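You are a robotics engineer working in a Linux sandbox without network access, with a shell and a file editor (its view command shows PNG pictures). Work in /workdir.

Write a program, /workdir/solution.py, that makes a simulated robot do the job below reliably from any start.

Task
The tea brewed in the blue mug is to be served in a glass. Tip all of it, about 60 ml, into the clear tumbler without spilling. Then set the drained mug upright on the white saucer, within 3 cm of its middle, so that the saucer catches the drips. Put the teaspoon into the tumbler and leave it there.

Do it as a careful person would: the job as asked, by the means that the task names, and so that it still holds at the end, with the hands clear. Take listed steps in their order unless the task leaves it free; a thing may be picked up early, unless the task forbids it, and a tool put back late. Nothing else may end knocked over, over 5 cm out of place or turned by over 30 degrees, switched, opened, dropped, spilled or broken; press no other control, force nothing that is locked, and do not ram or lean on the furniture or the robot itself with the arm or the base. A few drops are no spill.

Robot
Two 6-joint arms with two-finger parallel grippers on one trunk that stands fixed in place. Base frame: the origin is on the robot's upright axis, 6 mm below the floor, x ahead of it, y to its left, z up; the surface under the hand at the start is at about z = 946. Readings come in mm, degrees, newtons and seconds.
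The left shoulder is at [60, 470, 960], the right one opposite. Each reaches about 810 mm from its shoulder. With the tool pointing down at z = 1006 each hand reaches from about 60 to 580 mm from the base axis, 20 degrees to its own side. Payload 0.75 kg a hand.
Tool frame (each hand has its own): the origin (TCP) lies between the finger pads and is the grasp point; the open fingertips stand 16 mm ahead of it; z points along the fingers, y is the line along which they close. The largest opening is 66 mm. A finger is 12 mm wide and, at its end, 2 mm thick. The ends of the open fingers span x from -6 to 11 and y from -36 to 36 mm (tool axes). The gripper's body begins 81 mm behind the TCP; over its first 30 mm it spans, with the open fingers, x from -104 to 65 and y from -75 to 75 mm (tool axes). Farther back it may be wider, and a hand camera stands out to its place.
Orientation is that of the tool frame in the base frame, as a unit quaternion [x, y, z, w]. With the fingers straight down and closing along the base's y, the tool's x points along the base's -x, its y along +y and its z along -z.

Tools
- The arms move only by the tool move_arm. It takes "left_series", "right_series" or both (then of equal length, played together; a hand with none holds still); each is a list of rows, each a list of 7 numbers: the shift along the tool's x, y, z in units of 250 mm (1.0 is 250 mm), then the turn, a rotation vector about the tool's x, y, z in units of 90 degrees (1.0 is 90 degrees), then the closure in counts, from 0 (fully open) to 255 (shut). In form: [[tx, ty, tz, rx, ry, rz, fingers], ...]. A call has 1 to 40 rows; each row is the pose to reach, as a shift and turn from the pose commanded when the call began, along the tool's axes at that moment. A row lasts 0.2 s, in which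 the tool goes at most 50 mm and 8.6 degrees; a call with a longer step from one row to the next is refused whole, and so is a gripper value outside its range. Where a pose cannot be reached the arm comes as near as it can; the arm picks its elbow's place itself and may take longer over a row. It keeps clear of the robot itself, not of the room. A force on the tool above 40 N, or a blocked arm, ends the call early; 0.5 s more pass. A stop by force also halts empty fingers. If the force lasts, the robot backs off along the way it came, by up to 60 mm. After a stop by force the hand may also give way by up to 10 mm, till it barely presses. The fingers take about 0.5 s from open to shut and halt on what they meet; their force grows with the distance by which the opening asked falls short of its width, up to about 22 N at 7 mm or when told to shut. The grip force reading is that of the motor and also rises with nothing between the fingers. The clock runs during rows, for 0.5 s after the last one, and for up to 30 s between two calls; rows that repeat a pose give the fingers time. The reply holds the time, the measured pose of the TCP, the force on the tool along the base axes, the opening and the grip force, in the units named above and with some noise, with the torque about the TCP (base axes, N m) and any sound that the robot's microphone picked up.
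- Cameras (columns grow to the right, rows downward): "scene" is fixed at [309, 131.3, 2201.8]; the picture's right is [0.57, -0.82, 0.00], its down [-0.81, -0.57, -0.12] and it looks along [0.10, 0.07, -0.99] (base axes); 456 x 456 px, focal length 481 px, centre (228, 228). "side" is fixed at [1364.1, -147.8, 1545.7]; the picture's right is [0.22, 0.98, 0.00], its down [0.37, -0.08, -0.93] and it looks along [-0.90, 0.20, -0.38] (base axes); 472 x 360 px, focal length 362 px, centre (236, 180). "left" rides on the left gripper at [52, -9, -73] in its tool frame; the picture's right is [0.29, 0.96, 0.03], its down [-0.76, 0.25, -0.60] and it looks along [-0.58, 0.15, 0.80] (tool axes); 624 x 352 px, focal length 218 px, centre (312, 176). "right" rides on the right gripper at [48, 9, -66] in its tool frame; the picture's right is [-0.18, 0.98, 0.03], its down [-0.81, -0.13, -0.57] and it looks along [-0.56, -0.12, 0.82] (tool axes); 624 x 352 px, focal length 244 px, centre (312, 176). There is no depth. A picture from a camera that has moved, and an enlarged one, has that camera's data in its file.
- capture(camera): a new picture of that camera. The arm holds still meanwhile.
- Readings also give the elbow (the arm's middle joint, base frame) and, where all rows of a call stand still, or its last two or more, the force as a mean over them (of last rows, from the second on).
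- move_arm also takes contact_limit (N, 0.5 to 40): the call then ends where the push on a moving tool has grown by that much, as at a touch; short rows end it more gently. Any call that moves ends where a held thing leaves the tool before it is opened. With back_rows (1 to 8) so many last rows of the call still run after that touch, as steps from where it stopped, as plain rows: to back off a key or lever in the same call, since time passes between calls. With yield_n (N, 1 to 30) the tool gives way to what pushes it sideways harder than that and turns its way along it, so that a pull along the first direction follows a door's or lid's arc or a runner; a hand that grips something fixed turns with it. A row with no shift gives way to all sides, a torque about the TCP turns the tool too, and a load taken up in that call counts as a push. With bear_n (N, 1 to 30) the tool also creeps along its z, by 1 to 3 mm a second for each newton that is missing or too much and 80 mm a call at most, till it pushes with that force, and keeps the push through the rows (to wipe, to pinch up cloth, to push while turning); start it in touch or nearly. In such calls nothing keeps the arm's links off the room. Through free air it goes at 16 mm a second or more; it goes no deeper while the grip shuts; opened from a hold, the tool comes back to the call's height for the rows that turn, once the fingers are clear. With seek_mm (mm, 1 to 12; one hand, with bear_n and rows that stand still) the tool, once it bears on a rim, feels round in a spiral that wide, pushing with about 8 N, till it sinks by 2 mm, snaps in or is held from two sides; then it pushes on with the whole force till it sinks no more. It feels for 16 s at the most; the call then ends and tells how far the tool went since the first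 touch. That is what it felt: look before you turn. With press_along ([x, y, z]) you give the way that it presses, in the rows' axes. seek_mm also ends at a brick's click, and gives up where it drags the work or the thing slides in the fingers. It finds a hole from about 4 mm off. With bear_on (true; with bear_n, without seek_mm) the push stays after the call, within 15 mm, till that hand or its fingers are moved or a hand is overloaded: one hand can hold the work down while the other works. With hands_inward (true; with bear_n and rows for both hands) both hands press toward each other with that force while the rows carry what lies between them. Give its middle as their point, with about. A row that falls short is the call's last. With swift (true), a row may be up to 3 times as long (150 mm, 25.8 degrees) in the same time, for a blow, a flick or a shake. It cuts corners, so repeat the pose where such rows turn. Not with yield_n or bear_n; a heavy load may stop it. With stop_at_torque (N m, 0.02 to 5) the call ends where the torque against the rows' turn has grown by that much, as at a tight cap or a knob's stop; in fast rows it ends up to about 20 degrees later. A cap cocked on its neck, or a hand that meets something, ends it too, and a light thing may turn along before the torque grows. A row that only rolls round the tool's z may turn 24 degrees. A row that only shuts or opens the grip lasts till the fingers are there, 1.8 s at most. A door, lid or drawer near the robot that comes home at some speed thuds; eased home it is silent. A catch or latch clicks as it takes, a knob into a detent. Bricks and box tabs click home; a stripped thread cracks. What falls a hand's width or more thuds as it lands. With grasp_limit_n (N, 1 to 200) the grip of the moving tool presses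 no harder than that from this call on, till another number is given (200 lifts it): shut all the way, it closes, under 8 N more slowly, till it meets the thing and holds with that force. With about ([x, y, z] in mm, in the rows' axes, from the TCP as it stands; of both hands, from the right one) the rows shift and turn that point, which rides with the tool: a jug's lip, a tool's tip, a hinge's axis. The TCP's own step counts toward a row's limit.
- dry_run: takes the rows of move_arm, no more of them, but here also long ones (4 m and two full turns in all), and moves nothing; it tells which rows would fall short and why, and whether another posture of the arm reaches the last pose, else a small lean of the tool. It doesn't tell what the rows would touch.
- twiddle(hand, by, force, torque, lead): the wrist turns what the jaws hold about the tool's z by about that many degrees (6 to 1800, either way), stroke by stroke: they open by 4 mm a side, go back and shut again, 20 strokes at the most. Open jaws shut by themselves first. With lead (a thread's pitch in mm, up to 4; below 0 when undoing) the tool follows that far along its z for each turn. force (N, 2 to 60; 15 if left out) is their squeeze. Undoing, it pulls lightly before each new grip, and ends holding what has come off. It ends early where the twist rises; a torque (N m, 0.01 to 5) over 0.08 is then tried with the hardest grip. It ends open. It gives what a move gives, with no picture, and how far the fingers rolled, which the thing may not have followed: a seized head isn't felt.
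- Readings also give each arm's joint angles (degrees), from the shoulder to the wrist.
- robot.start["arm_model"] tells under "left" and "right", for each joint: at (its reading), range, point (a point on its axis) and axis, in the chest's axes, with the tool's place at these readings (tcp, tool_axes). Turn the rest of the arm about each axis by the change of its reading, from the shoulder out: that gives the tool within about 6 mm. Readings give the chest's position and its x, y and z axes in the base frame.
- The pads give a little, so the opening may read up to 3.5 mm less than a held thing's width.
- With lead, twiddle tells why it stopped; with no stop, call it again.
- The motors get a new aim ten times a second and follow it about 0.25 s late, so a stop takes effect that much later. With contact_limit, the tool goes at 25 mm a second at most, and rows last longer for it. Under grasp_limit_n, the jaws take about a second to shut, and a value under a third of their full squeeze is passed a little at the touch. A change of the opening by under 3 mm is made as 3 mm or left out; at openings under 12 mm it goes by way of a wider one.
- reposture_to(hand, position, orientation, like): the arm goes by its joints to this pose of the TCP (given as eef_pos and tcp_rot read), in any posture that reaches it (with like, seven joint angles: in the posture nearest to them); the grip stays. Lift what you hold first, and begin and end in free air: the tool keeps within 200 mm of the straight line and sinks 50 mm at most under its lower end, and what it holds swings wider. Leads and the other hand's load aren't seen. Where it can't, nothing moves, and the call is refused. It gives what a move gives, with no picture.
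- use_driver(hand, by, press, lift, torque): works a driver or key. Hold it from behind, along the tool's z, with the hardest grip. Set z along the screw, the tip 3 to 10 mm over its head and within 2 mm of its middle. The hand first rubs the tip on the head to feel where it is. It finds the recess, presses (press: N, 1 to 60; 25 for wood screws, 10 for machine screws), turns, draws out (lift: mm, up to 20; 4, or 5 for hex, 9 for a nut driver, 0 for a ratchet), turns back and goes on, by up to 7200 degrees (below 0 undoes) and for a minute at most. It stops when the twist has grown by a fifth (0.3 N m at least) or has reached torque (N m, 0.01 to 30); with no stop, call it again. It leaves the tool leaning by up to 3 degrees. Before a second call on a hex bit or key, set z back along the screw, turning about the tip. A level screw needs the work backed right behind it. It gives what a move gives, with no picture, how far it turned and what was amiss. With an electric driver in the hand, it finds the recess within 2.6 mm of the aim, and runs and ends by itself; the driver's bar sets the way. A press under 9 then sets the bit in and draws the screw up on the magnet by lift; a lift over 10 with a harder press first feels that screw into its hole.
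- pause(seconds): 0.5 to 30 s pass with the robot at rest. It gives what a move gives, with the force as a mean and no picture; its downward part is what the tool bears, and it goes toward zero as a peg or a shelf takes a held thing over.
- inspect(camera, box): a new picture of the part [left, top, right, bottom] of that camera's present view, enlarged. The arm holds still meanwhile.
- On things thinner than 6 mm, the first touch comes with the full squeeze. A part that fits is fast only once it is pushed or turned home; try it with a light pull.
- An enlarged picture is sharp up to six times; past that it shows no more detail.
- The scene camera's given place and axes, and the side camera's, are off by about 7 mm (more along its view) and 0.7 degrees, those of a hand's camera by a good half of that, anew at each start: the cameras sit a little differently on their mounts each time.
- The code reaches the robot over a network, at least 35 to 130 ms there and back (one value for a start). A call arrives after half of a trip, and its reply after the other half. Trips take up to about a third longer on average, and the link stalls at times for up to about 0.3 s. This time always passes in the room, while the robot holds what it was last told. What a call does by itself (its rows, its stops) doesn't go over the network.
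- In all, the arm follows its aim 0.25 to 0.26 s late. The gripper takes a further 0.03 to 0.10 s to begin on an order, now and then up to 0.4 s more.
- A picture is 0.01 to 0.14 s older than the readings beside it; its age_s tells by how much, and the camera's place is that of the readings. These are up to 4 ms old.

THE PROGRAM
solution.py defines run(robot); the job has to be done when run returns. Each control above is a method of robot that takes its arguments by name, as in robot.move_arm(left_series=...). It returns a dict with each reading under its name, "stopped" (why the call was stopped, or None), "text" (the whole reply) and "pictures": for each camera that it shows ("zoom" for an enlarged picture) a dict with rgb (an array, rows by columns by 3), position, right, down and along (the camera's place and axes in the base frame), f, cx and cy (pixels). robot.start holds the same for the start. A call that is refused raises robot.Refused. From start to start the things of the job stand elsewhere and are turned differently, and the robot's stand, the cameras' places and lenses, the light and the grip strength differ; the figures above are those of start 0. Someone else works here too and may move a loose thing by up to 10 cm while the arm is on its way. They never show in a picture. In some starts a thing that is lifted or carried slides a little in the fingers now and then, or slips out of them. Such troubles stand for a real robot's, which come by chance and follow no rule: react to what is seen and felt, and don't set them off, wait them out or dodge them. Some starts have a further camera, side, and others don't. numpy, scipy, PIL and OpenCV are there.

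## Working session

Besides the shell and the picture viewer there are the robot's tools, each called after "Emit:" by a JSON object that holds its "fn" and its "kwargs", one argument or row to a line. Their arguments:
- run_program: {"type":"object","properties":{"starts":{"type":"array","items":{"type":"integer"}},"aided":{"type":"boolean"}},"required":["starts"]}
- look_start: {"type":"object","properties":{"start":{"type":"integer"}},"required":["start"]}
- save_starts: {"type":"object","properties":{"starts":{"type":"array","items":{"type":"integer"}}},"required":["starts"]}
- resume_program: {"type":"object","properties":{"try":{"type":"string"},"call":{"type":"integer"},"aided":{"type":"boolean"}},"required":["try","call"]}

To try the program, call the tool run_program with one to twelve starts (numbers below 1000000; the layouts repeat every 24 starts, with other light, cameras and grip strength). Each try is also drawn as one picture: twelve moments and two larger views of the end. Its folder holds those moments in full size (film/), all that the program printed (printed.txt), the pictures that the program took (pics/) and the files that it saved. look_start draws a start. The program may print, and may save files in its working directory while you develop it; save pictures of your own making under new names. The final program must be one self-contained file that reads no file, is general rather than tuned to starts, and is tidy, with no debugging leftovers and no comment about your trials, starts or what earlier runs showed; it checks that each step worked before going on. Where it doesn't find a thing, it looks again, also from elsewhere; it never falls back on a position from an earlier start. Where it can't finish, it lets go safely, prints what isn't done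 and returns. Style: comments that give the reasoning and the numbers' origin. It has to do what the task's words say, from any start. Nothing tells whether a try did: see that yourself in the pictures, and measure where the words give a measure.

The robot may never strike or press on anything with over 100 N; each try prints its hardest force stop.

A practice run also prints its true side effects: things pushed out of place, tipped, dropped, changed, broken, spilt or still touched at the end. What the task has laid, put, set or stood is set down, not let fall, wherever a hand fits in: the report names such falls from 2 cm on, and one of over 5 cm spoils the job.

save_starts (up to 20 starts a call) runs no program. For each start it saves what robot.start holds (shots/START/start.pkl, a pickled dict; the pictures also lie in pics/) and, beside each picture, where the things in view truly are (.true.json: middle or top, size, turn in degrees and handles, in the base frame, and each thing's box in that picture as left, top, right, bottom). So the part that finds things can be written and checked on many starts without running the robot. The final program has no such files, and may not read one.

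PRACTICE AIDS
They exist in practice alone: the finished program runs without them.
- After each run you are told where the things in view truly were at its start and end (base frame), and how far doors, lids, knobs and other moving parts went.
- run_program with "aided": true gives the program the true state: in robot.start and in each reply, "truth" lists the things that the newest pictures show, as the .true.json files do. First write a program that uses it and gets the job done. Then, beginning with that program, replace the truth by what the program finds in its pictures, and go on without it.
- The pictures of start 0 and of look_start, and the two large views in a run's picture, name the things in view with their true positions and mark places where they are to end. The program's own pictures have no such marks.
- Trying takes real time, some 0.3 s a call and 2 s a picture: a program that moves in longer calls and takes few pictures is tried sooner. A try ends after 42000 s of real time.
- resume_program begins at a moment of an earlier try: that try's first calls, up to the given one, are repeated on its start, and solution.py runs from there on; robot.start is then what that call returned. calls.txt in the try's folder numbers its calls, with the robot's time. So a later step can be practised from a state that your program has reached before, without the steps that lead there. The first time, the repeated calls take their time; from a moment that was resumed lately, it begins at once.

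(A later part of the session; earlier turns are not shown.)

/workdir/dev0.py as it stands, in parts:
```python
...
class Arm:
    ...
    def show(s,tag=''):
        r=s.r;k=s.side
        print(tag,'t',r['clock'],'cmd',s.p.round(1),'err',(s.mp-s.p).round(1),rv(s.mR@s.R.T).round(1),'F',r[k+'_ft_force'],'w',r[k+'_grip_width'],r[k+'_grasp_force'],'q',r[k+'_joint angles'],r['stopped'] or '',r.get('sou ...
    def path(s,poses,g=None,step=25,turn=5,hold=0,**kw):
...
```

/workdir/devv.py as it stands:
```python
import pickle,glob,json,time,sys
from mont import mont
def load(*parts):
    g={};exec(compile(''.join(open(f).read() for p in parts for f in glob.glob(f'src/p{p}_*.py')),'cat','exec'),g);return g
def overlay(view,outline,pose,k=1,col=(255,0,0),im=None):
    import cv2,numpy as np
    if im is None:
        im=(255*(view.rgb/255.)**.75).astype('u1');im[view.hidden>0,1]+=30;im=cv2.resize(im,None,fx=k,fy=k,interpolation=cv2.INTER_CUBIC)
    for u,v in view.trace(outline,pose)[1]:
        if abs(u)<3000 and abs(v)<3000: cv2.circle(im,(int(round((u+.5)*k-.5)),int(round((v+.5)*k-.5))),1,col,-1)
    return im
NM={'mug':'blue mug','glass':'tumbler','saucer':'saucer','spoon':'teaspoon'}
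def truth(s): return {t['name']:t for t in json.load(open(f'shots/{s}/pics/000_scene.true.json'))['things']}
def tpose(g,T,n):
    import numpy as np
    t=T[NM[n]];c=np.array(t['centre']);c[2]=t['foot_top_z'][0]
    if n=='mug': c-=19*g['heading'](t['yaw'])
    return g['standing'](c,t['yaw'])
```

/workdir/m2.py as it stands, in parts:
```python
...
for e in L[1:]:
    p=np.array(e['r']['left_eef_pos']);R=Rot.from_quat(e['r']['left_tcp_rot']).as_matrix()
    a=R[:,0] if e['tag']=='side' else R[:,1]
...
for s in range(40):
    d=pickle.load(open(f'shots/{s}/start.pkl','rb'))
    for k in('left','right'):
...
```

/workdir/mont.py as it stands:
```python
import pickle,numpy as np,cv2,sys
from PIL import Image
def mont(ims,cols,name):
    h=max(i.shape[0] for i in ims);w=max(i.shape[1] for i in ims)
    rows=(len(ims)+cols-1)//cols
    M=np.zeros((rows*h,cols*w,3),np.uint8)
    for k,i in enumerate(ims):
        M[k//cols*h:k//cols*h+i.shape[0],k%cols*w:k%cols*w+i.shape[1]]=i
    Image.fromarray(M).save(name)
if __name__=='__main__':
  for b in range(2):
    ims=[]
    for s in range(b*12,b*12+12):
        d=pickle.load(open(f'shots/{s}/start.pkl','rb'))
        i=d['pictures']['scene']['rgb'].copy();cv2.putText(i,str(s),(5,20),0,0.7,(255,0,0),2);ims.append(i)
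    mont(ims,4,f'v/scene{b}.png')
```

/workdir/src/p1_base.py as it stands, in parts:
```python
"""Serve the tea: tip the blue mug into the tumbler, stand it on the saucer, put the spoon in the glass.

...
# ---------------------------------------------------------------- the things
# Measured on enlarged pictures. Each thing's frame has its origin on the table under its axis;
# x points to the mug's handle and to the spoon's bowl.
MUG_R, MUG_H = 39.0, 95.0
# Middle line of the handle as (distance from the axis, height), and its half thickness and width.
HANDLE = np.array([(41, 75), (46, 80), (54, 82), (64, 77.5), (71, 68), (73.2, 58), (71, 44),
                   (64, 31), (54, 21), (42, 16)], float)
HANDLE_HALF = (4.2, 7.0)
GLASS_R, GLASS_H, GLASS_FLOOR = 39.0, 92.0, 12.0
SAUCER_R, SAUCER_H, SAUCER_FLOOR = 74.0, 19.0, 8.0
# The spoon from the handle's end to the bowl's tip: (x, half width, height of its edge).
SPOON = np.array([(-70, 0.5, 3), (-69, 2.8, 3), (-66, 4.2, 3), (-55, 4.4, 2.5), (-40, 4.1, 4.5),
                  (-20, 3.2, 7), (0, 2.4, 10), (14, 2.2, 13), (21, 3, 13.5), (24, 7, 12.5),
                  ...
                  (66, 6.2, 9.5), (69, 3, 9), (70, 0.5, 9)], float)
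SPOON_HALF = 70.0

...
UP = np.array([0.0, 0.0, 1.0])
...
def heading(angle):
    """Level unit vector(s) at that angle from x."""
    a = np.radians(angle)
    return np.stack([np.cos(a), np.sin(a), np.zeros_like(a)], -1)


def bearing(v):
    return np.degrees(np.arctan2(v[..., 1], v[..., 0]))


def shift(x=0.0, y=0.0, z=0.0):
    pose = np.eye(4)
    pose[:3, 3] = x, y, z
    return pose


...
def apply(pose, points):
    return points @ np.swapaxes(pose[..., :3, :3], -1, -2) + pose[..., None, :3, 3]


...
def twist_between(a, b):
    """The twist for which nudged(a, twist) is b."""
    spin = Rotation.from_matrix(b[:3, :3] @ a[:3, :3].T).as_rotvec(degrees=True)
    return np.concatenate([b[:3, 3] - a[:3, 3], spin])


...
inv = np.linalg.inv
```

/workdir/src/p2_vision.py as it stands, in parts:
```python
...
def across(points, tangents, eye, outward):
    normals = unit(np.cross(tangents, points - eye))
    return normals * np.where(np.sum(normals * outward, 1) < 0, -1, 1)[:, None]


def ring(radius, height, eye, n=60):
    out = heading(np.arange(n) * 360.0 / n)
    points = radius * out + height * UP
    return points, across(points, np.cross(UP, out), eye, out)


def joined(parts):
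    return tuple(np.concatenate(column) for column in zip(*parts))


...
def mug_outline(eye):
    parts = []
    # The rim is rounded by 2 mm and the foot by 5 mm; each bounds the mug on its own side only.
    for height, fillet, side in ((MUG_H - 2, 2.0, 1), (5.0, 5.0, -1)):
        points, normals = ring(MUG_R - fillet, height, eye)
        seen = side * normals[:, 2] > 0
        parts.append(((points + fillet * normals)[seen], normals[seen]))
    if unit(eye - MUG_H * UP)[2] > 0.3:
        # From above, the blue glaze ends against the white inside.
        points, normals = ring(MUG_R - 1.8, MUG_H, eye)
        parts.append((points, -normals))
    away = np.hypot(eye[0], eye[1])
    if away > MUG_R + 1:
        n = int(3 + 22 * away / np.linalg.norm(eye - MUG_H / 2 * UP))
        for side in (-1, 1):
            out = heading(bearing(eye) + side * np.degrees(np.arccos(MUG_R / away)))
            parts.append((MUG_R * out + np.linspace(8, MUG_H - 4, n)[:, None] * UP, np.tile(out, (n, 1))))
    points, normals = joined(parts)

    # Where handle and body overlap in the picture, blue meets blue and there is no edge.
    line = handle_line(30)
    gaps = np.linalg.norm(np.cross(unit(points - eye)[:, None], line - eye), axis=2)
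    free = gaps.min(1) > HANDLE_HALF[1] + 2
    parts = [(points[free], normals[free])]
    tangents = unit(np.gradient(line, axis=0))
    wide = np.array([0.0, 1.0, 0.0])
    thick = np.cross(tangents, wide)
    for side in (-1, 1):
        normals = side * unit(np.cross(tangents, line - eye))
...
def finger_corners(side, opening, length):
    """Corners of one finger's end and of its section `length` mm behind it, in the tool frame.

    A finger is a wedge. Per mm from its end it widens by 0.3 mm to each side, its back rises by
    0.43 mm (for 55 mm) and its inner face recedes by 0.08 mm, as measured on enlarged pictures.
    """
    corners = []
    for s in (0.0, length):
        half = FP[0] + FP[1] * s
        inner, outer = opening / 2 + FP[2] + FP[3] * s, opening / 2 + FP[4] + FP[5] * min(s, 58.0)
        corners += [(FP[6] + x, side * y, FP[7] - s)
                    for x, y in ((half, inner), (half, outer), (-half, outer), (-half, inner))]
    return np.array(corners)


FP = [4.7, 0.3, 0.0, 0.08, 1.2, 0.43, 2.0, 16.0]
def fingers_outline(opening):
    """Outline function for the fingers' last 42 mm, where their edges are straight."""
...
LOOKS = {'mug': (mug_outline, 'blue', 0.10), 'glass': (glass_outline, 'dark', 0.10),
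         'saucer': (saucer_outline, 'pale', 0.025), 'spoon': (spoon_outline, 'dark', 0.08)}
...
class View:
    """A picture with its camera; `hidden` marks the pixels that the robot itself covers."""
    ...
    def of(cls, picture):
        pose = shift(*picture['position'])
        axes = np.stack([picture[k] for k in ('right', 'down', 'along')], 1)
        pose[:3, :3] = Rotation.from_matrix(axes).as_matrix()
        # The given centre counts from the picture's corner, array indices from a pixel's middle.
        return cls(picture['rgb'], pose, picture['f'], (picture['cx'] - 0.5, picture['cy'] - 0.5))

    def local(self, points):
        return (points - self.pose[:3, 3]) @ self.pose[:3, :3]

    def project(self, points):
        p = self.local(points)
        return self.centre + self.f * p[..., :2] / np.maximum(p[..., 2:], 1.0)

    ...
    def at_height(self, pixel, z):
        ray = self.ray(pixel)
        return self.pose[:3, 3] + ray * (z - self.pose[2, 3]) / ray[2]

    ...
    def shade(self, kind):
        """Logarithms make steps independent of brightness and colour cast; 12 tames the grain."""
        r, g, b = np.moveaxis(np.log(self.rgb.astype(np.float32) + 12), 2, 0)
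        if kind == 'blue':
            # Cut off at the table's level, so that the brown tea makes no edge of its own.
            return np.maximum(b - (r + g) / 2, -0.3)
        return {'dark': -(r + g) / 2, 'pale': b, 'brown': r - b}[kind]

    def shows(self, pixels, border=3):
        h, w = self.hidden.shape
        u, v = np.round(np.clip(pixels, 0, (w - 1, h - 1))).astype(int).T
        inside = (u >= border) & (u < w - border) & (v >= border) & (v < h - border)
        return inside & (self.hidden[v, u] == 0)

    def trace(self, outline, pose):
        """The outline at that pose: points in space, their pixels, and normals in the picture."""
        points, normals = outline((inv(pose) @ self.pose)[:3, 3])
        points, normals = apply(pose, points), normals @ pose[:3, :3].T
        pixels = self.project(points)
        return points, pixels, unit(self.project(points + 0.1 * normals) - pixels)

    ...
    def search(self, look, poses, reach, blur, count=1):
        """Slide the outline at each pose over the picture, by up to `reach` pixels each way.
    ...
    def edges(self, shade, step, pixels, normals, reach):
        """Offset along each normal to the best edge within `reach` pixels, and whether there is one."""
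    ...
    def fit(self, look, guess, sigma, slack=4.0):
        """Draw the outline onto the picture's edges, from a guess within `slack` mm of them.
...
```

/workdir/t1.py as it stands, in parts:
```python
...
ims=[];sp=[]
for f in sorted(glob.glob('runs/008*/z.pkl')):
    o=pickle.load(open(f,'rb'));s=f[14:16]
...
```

View /workdir/v/a.png

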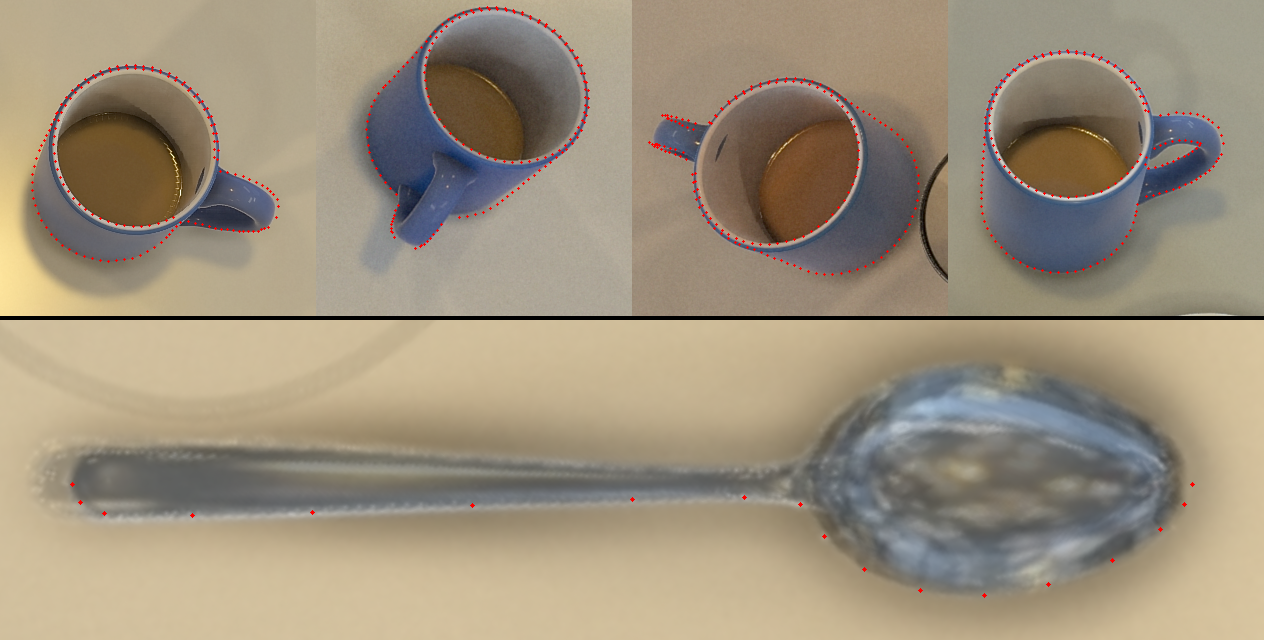

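```bash
cd /workdir && python3 - <<'E'
import re
s=open('src/p1_base.py').read()
s=s.replace("MUG_R, MUG_H = 39.0, 95.0","MUG_R, MUG_FOOT_R, MUG_H = 39.8, 38.0, 95.0").replace("39.0, 92.0, 12.0","39.8, 92.0, 12.0").replace("74.0, 19.0, 8.0","74.9, 19.0, 8.0")
a=s.index("SPOON = np");b=s.index("SPOON_HALF")
s=s[:a]+'''SPOON = np.array([(-70, 0.5, 3), (-69, 2.6, 3), (-66, 4.1, 3), (-55, 4.2, 2.5), (-40, 3.9, 4.5),
                  (-20, 3.1, 7), (0, 2.3, 10), (16, 2.1, 13), (23, 3, 13.5), (26, 7.3, 12.5),
                  (31, 11.3, 12), (38, 13.6, 11.5), (46, 14.3, 11), (54, 13, 10.5), (61, 10.3, 10),
                  (66.5, 6.6, 9.5), (69.2, 3, 9), (70, 0.5, 9)], float)
'''+s[b:]
open('src/p1_base.py','w').write(s)
s=open('src/p2_vision.py').read()
s=s.replace("""for height, fillet, side in ((MUG_H - 2, 2.0, 1), (5.0, 5.0, -1)):
        points, normals = ring(MUG_R - fillet, height, eye)""","""for radius, height, fillet, side in ((MUG_R, MUG_H - 2, 2.0, 1), (MUG_FOOT_R, MP[0], MP[0], -1)):
        points, normals = ring(radius - fillet, height, eye)""").replace("MUG_R - 1.8","MUG_R - MP[1]").replace("FP = [","MP = [5.0, 1.8]\nFP = [")
a=s.index("    away = np.hypot");b=s.index("    points, normals = joined(parts)")
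s=s[:a]+'''    away = np.hypot(eye[0], eye[1])
    flare = MUG_FOOT_R + (MUG_R - MUG_FOOT_R) * eye[2] / MUG_H     # the wall's cone at the eye's height
    if away > flare + 1:
        along = np.linspace(0.1, 0.95, int(3 + 22 * away / np.linalg.norm(eye - MUG_H / 2 * UP)))[:, None]
        for side in (-1, 1):
            out = heading(bearing(eye) + side * np.degrees(np.arccos(flare / away)))
            wall = (MUG_R - MUG_FOOT_R) * out + MUG_H * UP
            points = MUG_FOOT_R * out + along * wall
            parts.append((points, across(points, wall, eye, out)))
'''+s[b:]
open('src/p2_vision.py','w').write(s)
E
cat > t2.py <<'E'
from devv import *
from scipy.optimize import least_squares
G=load(1,2);globals().update(G)
np.set_printoptions(suppress=True,precision=2,linewidth=200)
def tool(r,k):
    T=shift(*r[k+'_eef_pos']);T[:3,:3]=Rotation.from_quat(r[k+'_tcp_rot']).as_matrix();return T
def refine(items,get,put,sig,iters=4,slack=2):
    # items: [view,look,pose,sigma,anchor]
    x0=get()
    for it in range(iters):
        x=get();A=np.diag(np.array(sig)**-2.);b=-A@(x-x0);sup=[]
        for I in items:
            v,look,pose,sg=I[:4]
            F=v.fit(look,pose,sg,slack);I[2]=pose=F.pose;sup.append(F.support)
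            P,px,n=v.trace(look[0],pose);sc=v.f/v.local(P)[:,2].mean()
            off,ok=v.edges(cv2.GaussianBlur(v.shade(look[1]),(0,0),.9),look[2],px,n,max(2.5,1.5*sc));ok&=v.shows(px)
            J=[]
            for j in range(len(x)):
                y=x.copy();y[j]+=1e-5;put(y);p2=v.trace(look[0],pose)[1]
                J.append(np.sum((p2-px)*n,1)/1e-5 if p2.shape==px.shape else 0*off)
            put(x);J=np.array(J).T
            pull=np.stack([np.sum((v.project(P+.1*e)-px)*n,1)/.1 for e in np.eye(3)],1);K=np.hstack([pull,np.radians(np.cross(P-pose[:3,3],pull))])
            w=ok/(1+(off/(.8*sc))**2)/(.5*sc)**2
            W=np.diag(w);W=W-W@K@inv(K.T@W@K+np.diag(np.array(sg,float)**-2))@K.T@W
            A+=J.T@W@J;b+=J.T@W@off
        put(x+np.linalg.solve(A,b));print(get(),np.mean(sup).round(2),np.min(sup).round(2))
items=[]
for s in range(40):
    d=pickle.load(open(f'shots/{s}/start.pkl','rb'))
    for k in('left','right'):
        v=View.of(d['pictures'][k]);v.pose=inv(tool(d,k))@v.pose
        look=(fingers_outline(66),'dark',.15)
        g=v.search(look,[shift(*(v.pose[:3,2]*a)) for a in range(-12,13,3)],40,2)[0][1]
        items.append([v,look,v.fit(look,g,[5,5,5,.3,.3,.3],3).pose,[5,5,5,.01,.01,.01]])
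def put(x): G['FP'][:6]=list(x)
refine(items,lambda:np.array(G['FP'][:6]),put,[2,.05,1,.05,1,.05])
D=np.array([twist_between(np.eye(4),I[2]) for I in items]);print(D.mean(0),D.std(0),abs(D-D.mean(0)).max(0))
ims=[overlay(I[0],I[1][0],I[2]) for I in items[:2]]
items=[]
for f in sorted(glob.glob('runs/008*/z.pkl')):
    o=pickle.load(open(f,'rb'))
    v=View.of(o['saucer']);P=tpose(G,o['truth'],'saucer');dz=v.fit(LOOKS['saucer'],v.search(LOOKS['saucer'],[P],70,2.5)[0][1],[10,10,50,.01,.01,10]).pose[2,3]-P[2,3]
    v=View.of(o['blue mug']);P=shift(z=dz)@tpose(G,o['truth'],'mug');g=v.search(LOOKS['mug'],[P],70,2.5)[0][1]
    g[:3,3]=v.at_height(v.project(g[:3,3]),P[2,3]);items.append([v,LOOKS['mug'],g,[5,5,.01,.5,.5,5]])
for f in glob.glob('runs/00[46]*/log.pkl'):
    for e in pickle.load(open(f,'rb')):
        if e['tag'] not in('pre','near','at'): continue
        for c in('side','hand'):
            v=View.of(e['pics'][c]);P=tpose(G,e['truth'],'mug')
            if c=='hand':
                for sd in(-1,1): cv2.fillConvexPoly(v.hidden,cv2.convexHull(v.project(apply(tool(e['r'],e['side']),np.concatenate([finger_corners(sd,e['r'][e['side']+'_grip_width'],l) for l in(50,75)]))).astype('i4')),1)
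                v.hidden=cv2.dilate(v.hidden,np.ones((15,15)))
            sc,g=v.search(LOOKS['mug'],[shift(*(v.pose[:3,2]*a))@P for a in(-10,0,10)],70,3)[0]
            F=v.fit(LOOKS['mug'],g,[15,15,15,4,4,4],8);F=v.fit(LOOKS['mug'],F.pose,[15,15,15,4,4,4],4)
            if F.support>.5 and F.in_view>.4:items.append([v,LOOKS['mug'],F.pose,[5,5,5,1,1,1],c])
def put(x): G['MUG_R'],G['MUG_FOOT_R']=x[:2];G['MP'][:]=x[2:4];G['HANDLE_HALF']=tuple(x[4:6]);G['HANDLE'][:]=x[6:].reshape(-1,2)
refine(items,lambda:np.array([G['MUG_R'],G['MUG_FOOT_R'],*G['MP'],*G['HANDLE_HALF'],*G['HANDLE'].ravel()]),put,[2]*6+[.4]*20,5)
ims+=[overlay(I[0],I[1][0],I[2]) for I in items if I[-1]=='hand'][:4]
mont(ims,3,'v/a.png');print(len(items))
E
python3 t2.py
```

```text
[ 4.29  0.31 -0.02  0.08  4.19  0.23] 0.77 0.66
[4.69 0.28 0.93 0.07 5.07 0.27] 0.94 0.64
[4.94 0.27 2.15 0.07 6.18 0.29] 0.99 0.86
[5.09 0.26 3.2  0.06 7.27 0.3 ] 0.99 0.84
[-2.63 -0.11  5.04  0.01  0.07 -0.01] [3.51 2.71 4.11 0.1  0.01 0.06] [ 8.33  6.85 10.42  0.19  0.03  0.12]
[40.07 37.73  3.74  1.78  4.21  6.92 41.   75.04 45.97 80.08 54.04 82.12 63.55 77.23 70.4  67.79 72.67 57.76 70.01 44.56 62.69 31.91 53.48 21.71 42.19 16.32] 0.81 0.64
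[40.12 37.66  3.26  1.8   4.14  6.89 41.03 75.04 45.93 80.05 54.03 82.08 63.43 76.98 70.11 67.66 72.53 57.63 69.88 44.81 62.35 32.08 53.27 21.93 42.23 16.31] 0.86 0.62
[40.13 37.65  3.11  1.8   4.13  6.88 41.02 75.02 46.01 79.98 54.05 82.03 63.36 76.9  69.99 67.61 72.48 57.62 69.86 44.83 62.31 32.08 53.25 21.96 42.22 16.31] 0.86 0.63
[40.13 37.66  3.03  1.8   4.13  6.87 41.03 75.03 45.99 79.98 54.04 82.02 63.35 76.89 69.96 67.61 72.46 57.64 69.86 44.82 62.33 32.07 53.26 21.93 42.23 16.32] 0.86 0.65
[40.14 37.65  2.98  1.8   4.13  6.87 41.02 75.03 45.99 79.98 54.04 82.01 63.34 76.88 69.96 67.59 72.45 57.62 69.86 44.83 62.33 32.08 53.27 21.92 42.24 16.32] 0.86 0.65
25
```

View /workdir/v/a.png

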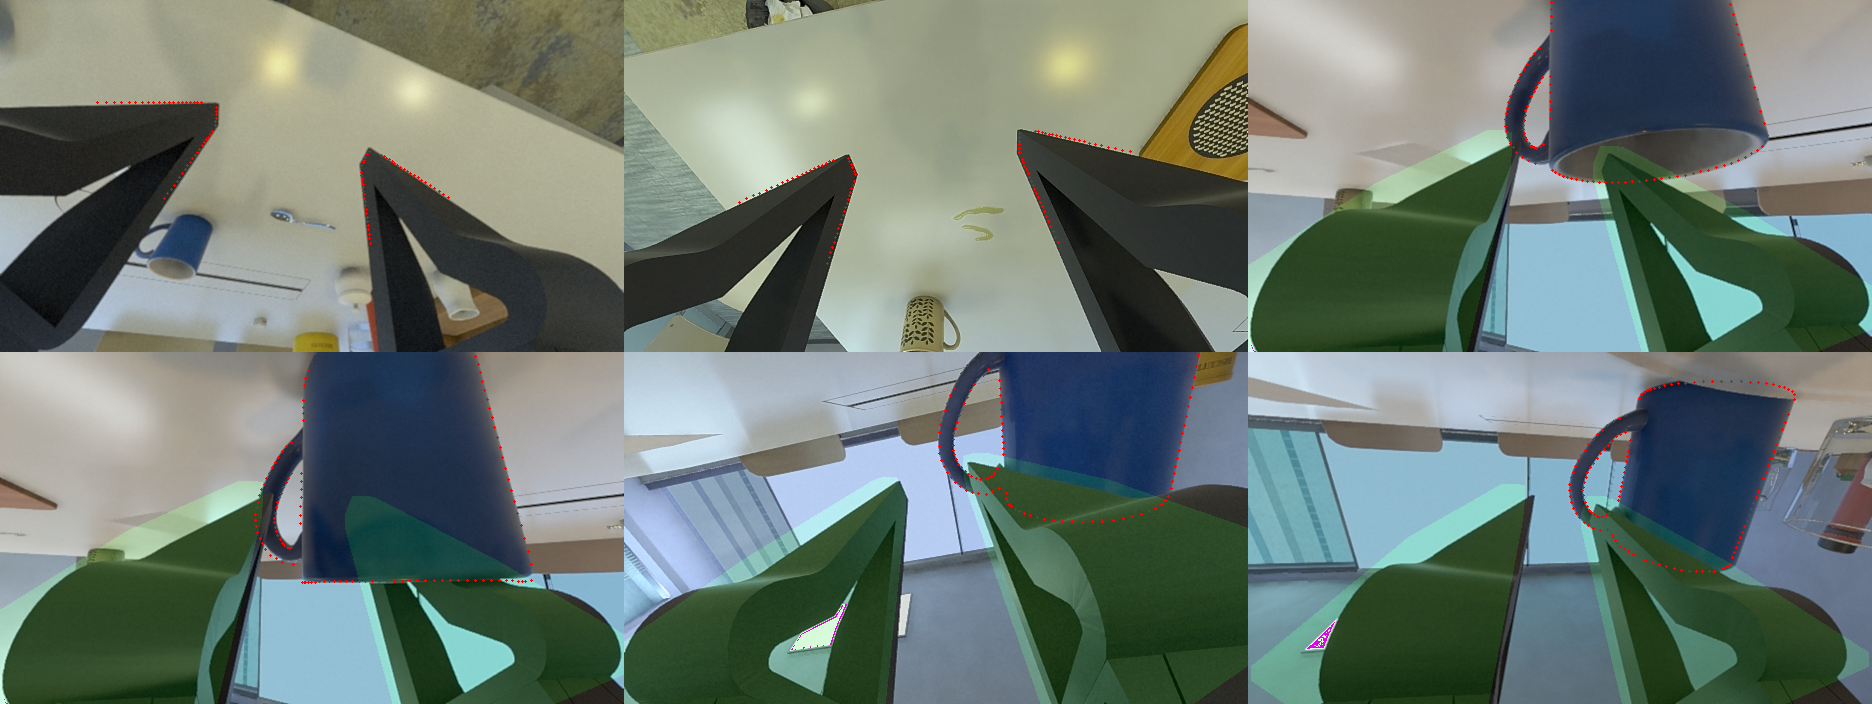

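```bash
cd /workdir && python3 - <<'E'
s=open('src/p1_base.py').read()
s=s.replace("39.8, 38.0, 95.0","40.0, 37.6, 95.0")
a=s.index("HANDLE = np");b=s.index("GLASS_R,")
s=s[:a]+'''HANDLE = np.array([(41, 75), (46, 80), (54, 82), (63.3, 77), (70, 67.6), (72.5, 57.6), (70, 44.8),
                   (62.3, 32), (53.3, 22), (42.2, 16.3)], float)
HANDLE_HALF = (4.1, 6.9)
'''+s[b:]
open('src/p1_base.py','w').write(s)
s=open('src/p2_vision.py').read()
s=s.replace("MP[0]","3.0").replace("MP[1]","1.8").replace("MP = [5.0, 1.8]\n","").replace("foot by 5 mm","foot by 3 mm")
open('src/p2_vision.py','w').write(s)
s=open('t2.py').read()
s=s[:s.index("ims=[overlay")].replace("[2,.05,1,.05,1,.05])","[2,.005,.001,.05,1,.05],5)").replace("items=[]","G['FP'][:]=[4.7,.3,0,.08,2.5,.3,2,16];items=[]")
s+='''
for f in glob.glob('runs/00[46]*/log.pkl'):
  for e in pickle.load(open(f,'rb'))[:5]:
    k=e['side'];v=View.of(e['pics']['hand']);v.pose=inv(tool(e['r'],k))@v.pose;w=e['r'][k+'_grip_width']
    look=(fingers_outline(w),'dark',.15)
    g=v.search(look,[shift(*(v.pose[:3,2]*a)) for a in range(-12,13,3)],40,2)[0][1]
    F=v.fit(look,g,[5,5,5,.01,.01,.01],3);print(f[5:15],k,w,F.pose[:3,3],round(F.support,2))
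'''
open('t2.py','w').write(s)
E
python3 t2.py
```

```text
[4.41 0.28 0.   0.07 4.23 0.26] 0.9 0.65
[4.42 0.27 0.   0.06 4.54 0.26] 0.99 0.72
[4.4  0.27 0.   0.06 4.72 0.26] 0.99 0.72
[4.38 0.27 0.   0.06 4.85 0.26] 1.0 0.95
[4.38 0.27 0.   0.06 4.9  0.26] 1.0 0.95
[ 0.47 -0.14 -0.61  0.01  0.13 -0.02] [3.28 2.5  3.74 0.09 0.03 0.08] [7.54 5.75 9.66 0.2  0.12 0.2 ]
004_start3 left 66.0 [-1.24  3.36 -0.71] 0.99
004_start3 left 33.0 [-0.47  2.99 -2.09] 0.87
004_start3 left 0.0 [  5.8    0.82 -14.93] 0.68
004_start3 left 40.0 [-1.28  3.03 -0.17] 0.87
004_start3 left 40.0 [-0.32  3.01 -0.2 ] 0.8
006_start2 right 28.1 [ 4.06  3.81 -9.19] 0.75
006_start2 right 28.1 [ 4.14  3.55 -8.83] 0.72
006_start2 right 28.1 [ 0.69  2.03 -1.09] 0.96
006_start2 right 8.6 [ 3.17  2.6  -7.65] 0.92
006_start2 right 8.6 [ 2.96  2.22 -6.69] 0.95
006_start3 left 28.1 [ 0.88  2.88 -3.05] 0.64
006_start3 left 28.1 [-3.7   3.54  6.74] 0.65
006_start3 left 28.1 [-3.65  3.88  6.77] 0.73
006_start3 left 0.0 [  5.53   0.89 -14.25] 0.57
006_start3 left 0.0 [  5.67   0.75 -14.51] 0.65
```

```bash
cd /workdir && cat > t3.py <<'E'
from devv import *
G=load(1,2);globals().update(G)
def tool(r,k):
    T=shift(*r[k+'_eef_pos']);T[:3,:3]=Rotation.from_quat(r[k+'_tcp_rot']).as_matrix();return T
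G['FP'][:]=[4.7,.3,0,.08,1.2,.36,2,16]
ims=[]
for e in pickle.load(open('runs/004_start3/log.pkl','rb'))[:3]:
    k=e['side'];v=View.of(e['pics']['hand']);v.pose=inv(tool(e['r'],k))@v.pose;w=e['r'][k+'_grip_width']
    look=(fingers_outline(w),'dark',.15)
    g=v.search(look,[shift(*(v.pose[:3,2]*a)) for a in range(-12,13,3)],40,2)[0][1]
    F=v.fit(look,g,[5,5,5,.01,.01,.01],3);print(F.pose[:3,3])
    ims.append(overlay(v,look[0],F.pose,4)[120*4:230*4,120*4:520*4])
mont(ims,1,'v/a.png')
E
python3 t3.py
```

```text
[-1.19378633  3.5448597  -0.57392853]
[-0.31179044  3.09398773 -1.71339859]
[-6.97711769  5.42956231  9.32427597]
```

View /workdir/v/a.png

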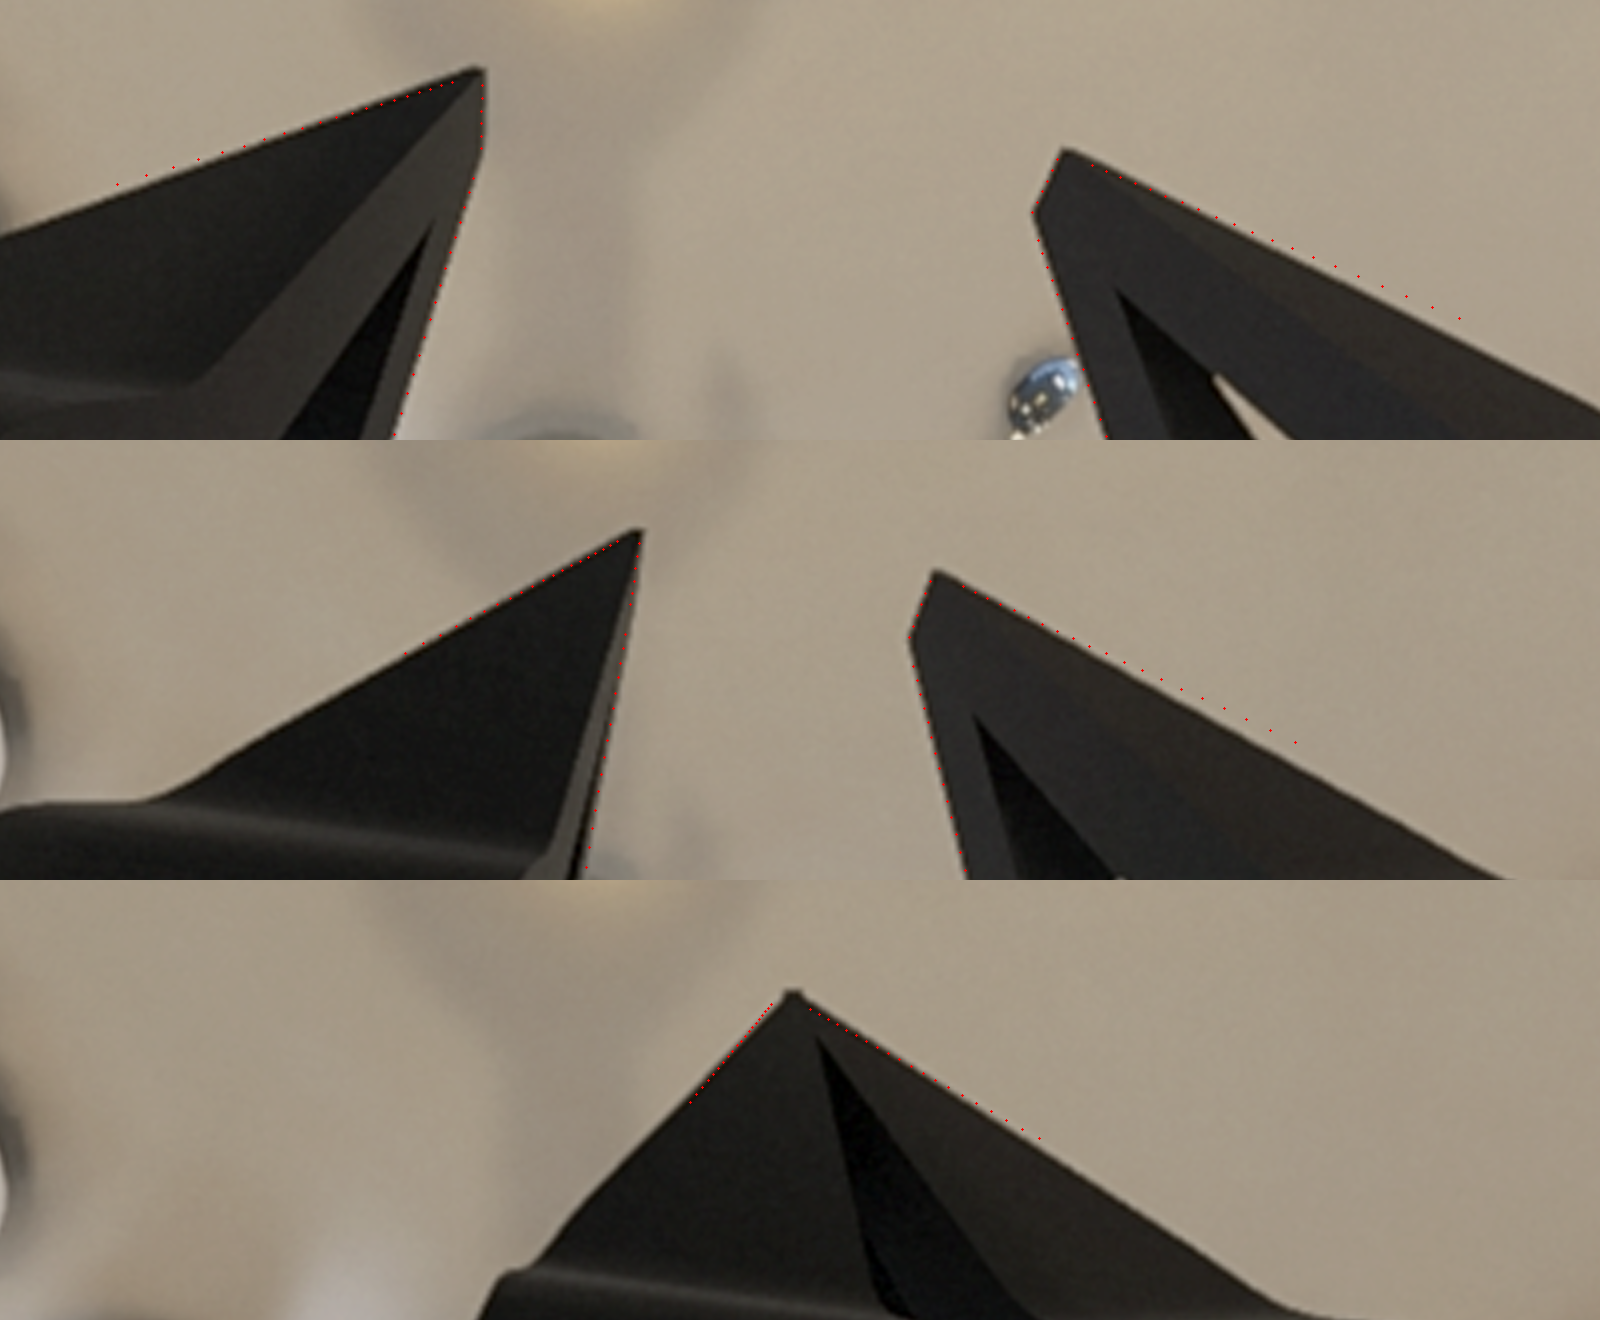

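```bash
cd /workdir && python3 - <<'E'
s=open('src/p2_vision.py').read()
a=s.index("        half = FP[0]");b=s.index("    return np.array(corners)")
s=s[:a]+'''        half, inner = FP[0] + FP[1] * s, opening / 2 + FP[2] * s
        backs = opening / 2 + FP[3] + np.array([FP[4], FP[5]])[::side] * min(s, 55.0)
        corners += [(FP[6] + FP[7] * side + x, side * y, TIP - s)
                    for x, y in ((half, inner), (half, backs[0]), (-half, backs[1]), (-half, inner))]
'''+s[b:]
open('src/p2_vision.py','w').write(s)
s=open('t2.py').read()
s=s.replace("[4.7,.3,0,.08,2.5,.3,2,16]","[4.5,.28,.06,1.2,.26,.36,2,0]").replace("G['FP'][:6]","G['FP'][:8]").replace("[2,.005,.001,.05,1,.05],5","[1,.002,.05,.02,.1,.1,.001,1],4")
open('t2.py','w').write(s)
E
python3 t2.py
```

```text
[ 4.82  0.27  0.06  1.23  0.27  0.31  2.   -0.  ] 0.91 0.78
[4.86 0.26 0.05 1.23 0.28 0.3  2.   0.  ] 0.97 0.8
[ 4.86  0.26  0.05  1.24  0.29  0.3   2.   -0.01] 0.98 0.84
[ 4.85  0.26  0.05  1.24  0.29  0.3   2.   -0.03] 0.98 0.84
[ 1.29  0.01 -0.84  0.02  0.07 -0.08] [3.35 2.76 4.04 0.15 0.07 0.11] [7.64 7.47 9.   0.32 0.17 0.22]
004_start3 left 66.0 [-0.4   3.12 -0.5 ] 0.97
004_start3 left 33.0 [ 1.91  1.82 -4.74] 0.92
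004_start3 left 0.0 [ 3.63  1.07 -7.13] 0.75
004_start3 left 40.0 [ 1.59  1.28 -3.88] 0.88
004_start3 left 40.0 [ 2.56  1.32 -4.  ] 0.89
006_start2 right 28.1 [ 4.91  3.91 -9.71] 0.82
006_start2 right 28.1 [ 4.93  3.57 -9.46] 0.89
006_start2 right 28.1 [ 4.71  3.86 -9.17] 0.96
006_start2 right 8.6 [ 4.98  3.9  -8.85] 1.0
006_start2 right 8.6 [ 4.61  3.43 -7.61] 1.0
006_start3 left 28.1 [ 1.88  2.73 -2.76] 0.67
006_start3 left 28.1 [-3.8   3.54  9.63] 0.74
006_start3 left 28.1 [-2.14  3.54  5.74] 0.76
006_start3 left 0.0 [  6.5   -0.09 -12.44] 0.65
006_start3 left 0.0 [  6.71  -0.44 -12.6 ] 0.75
```

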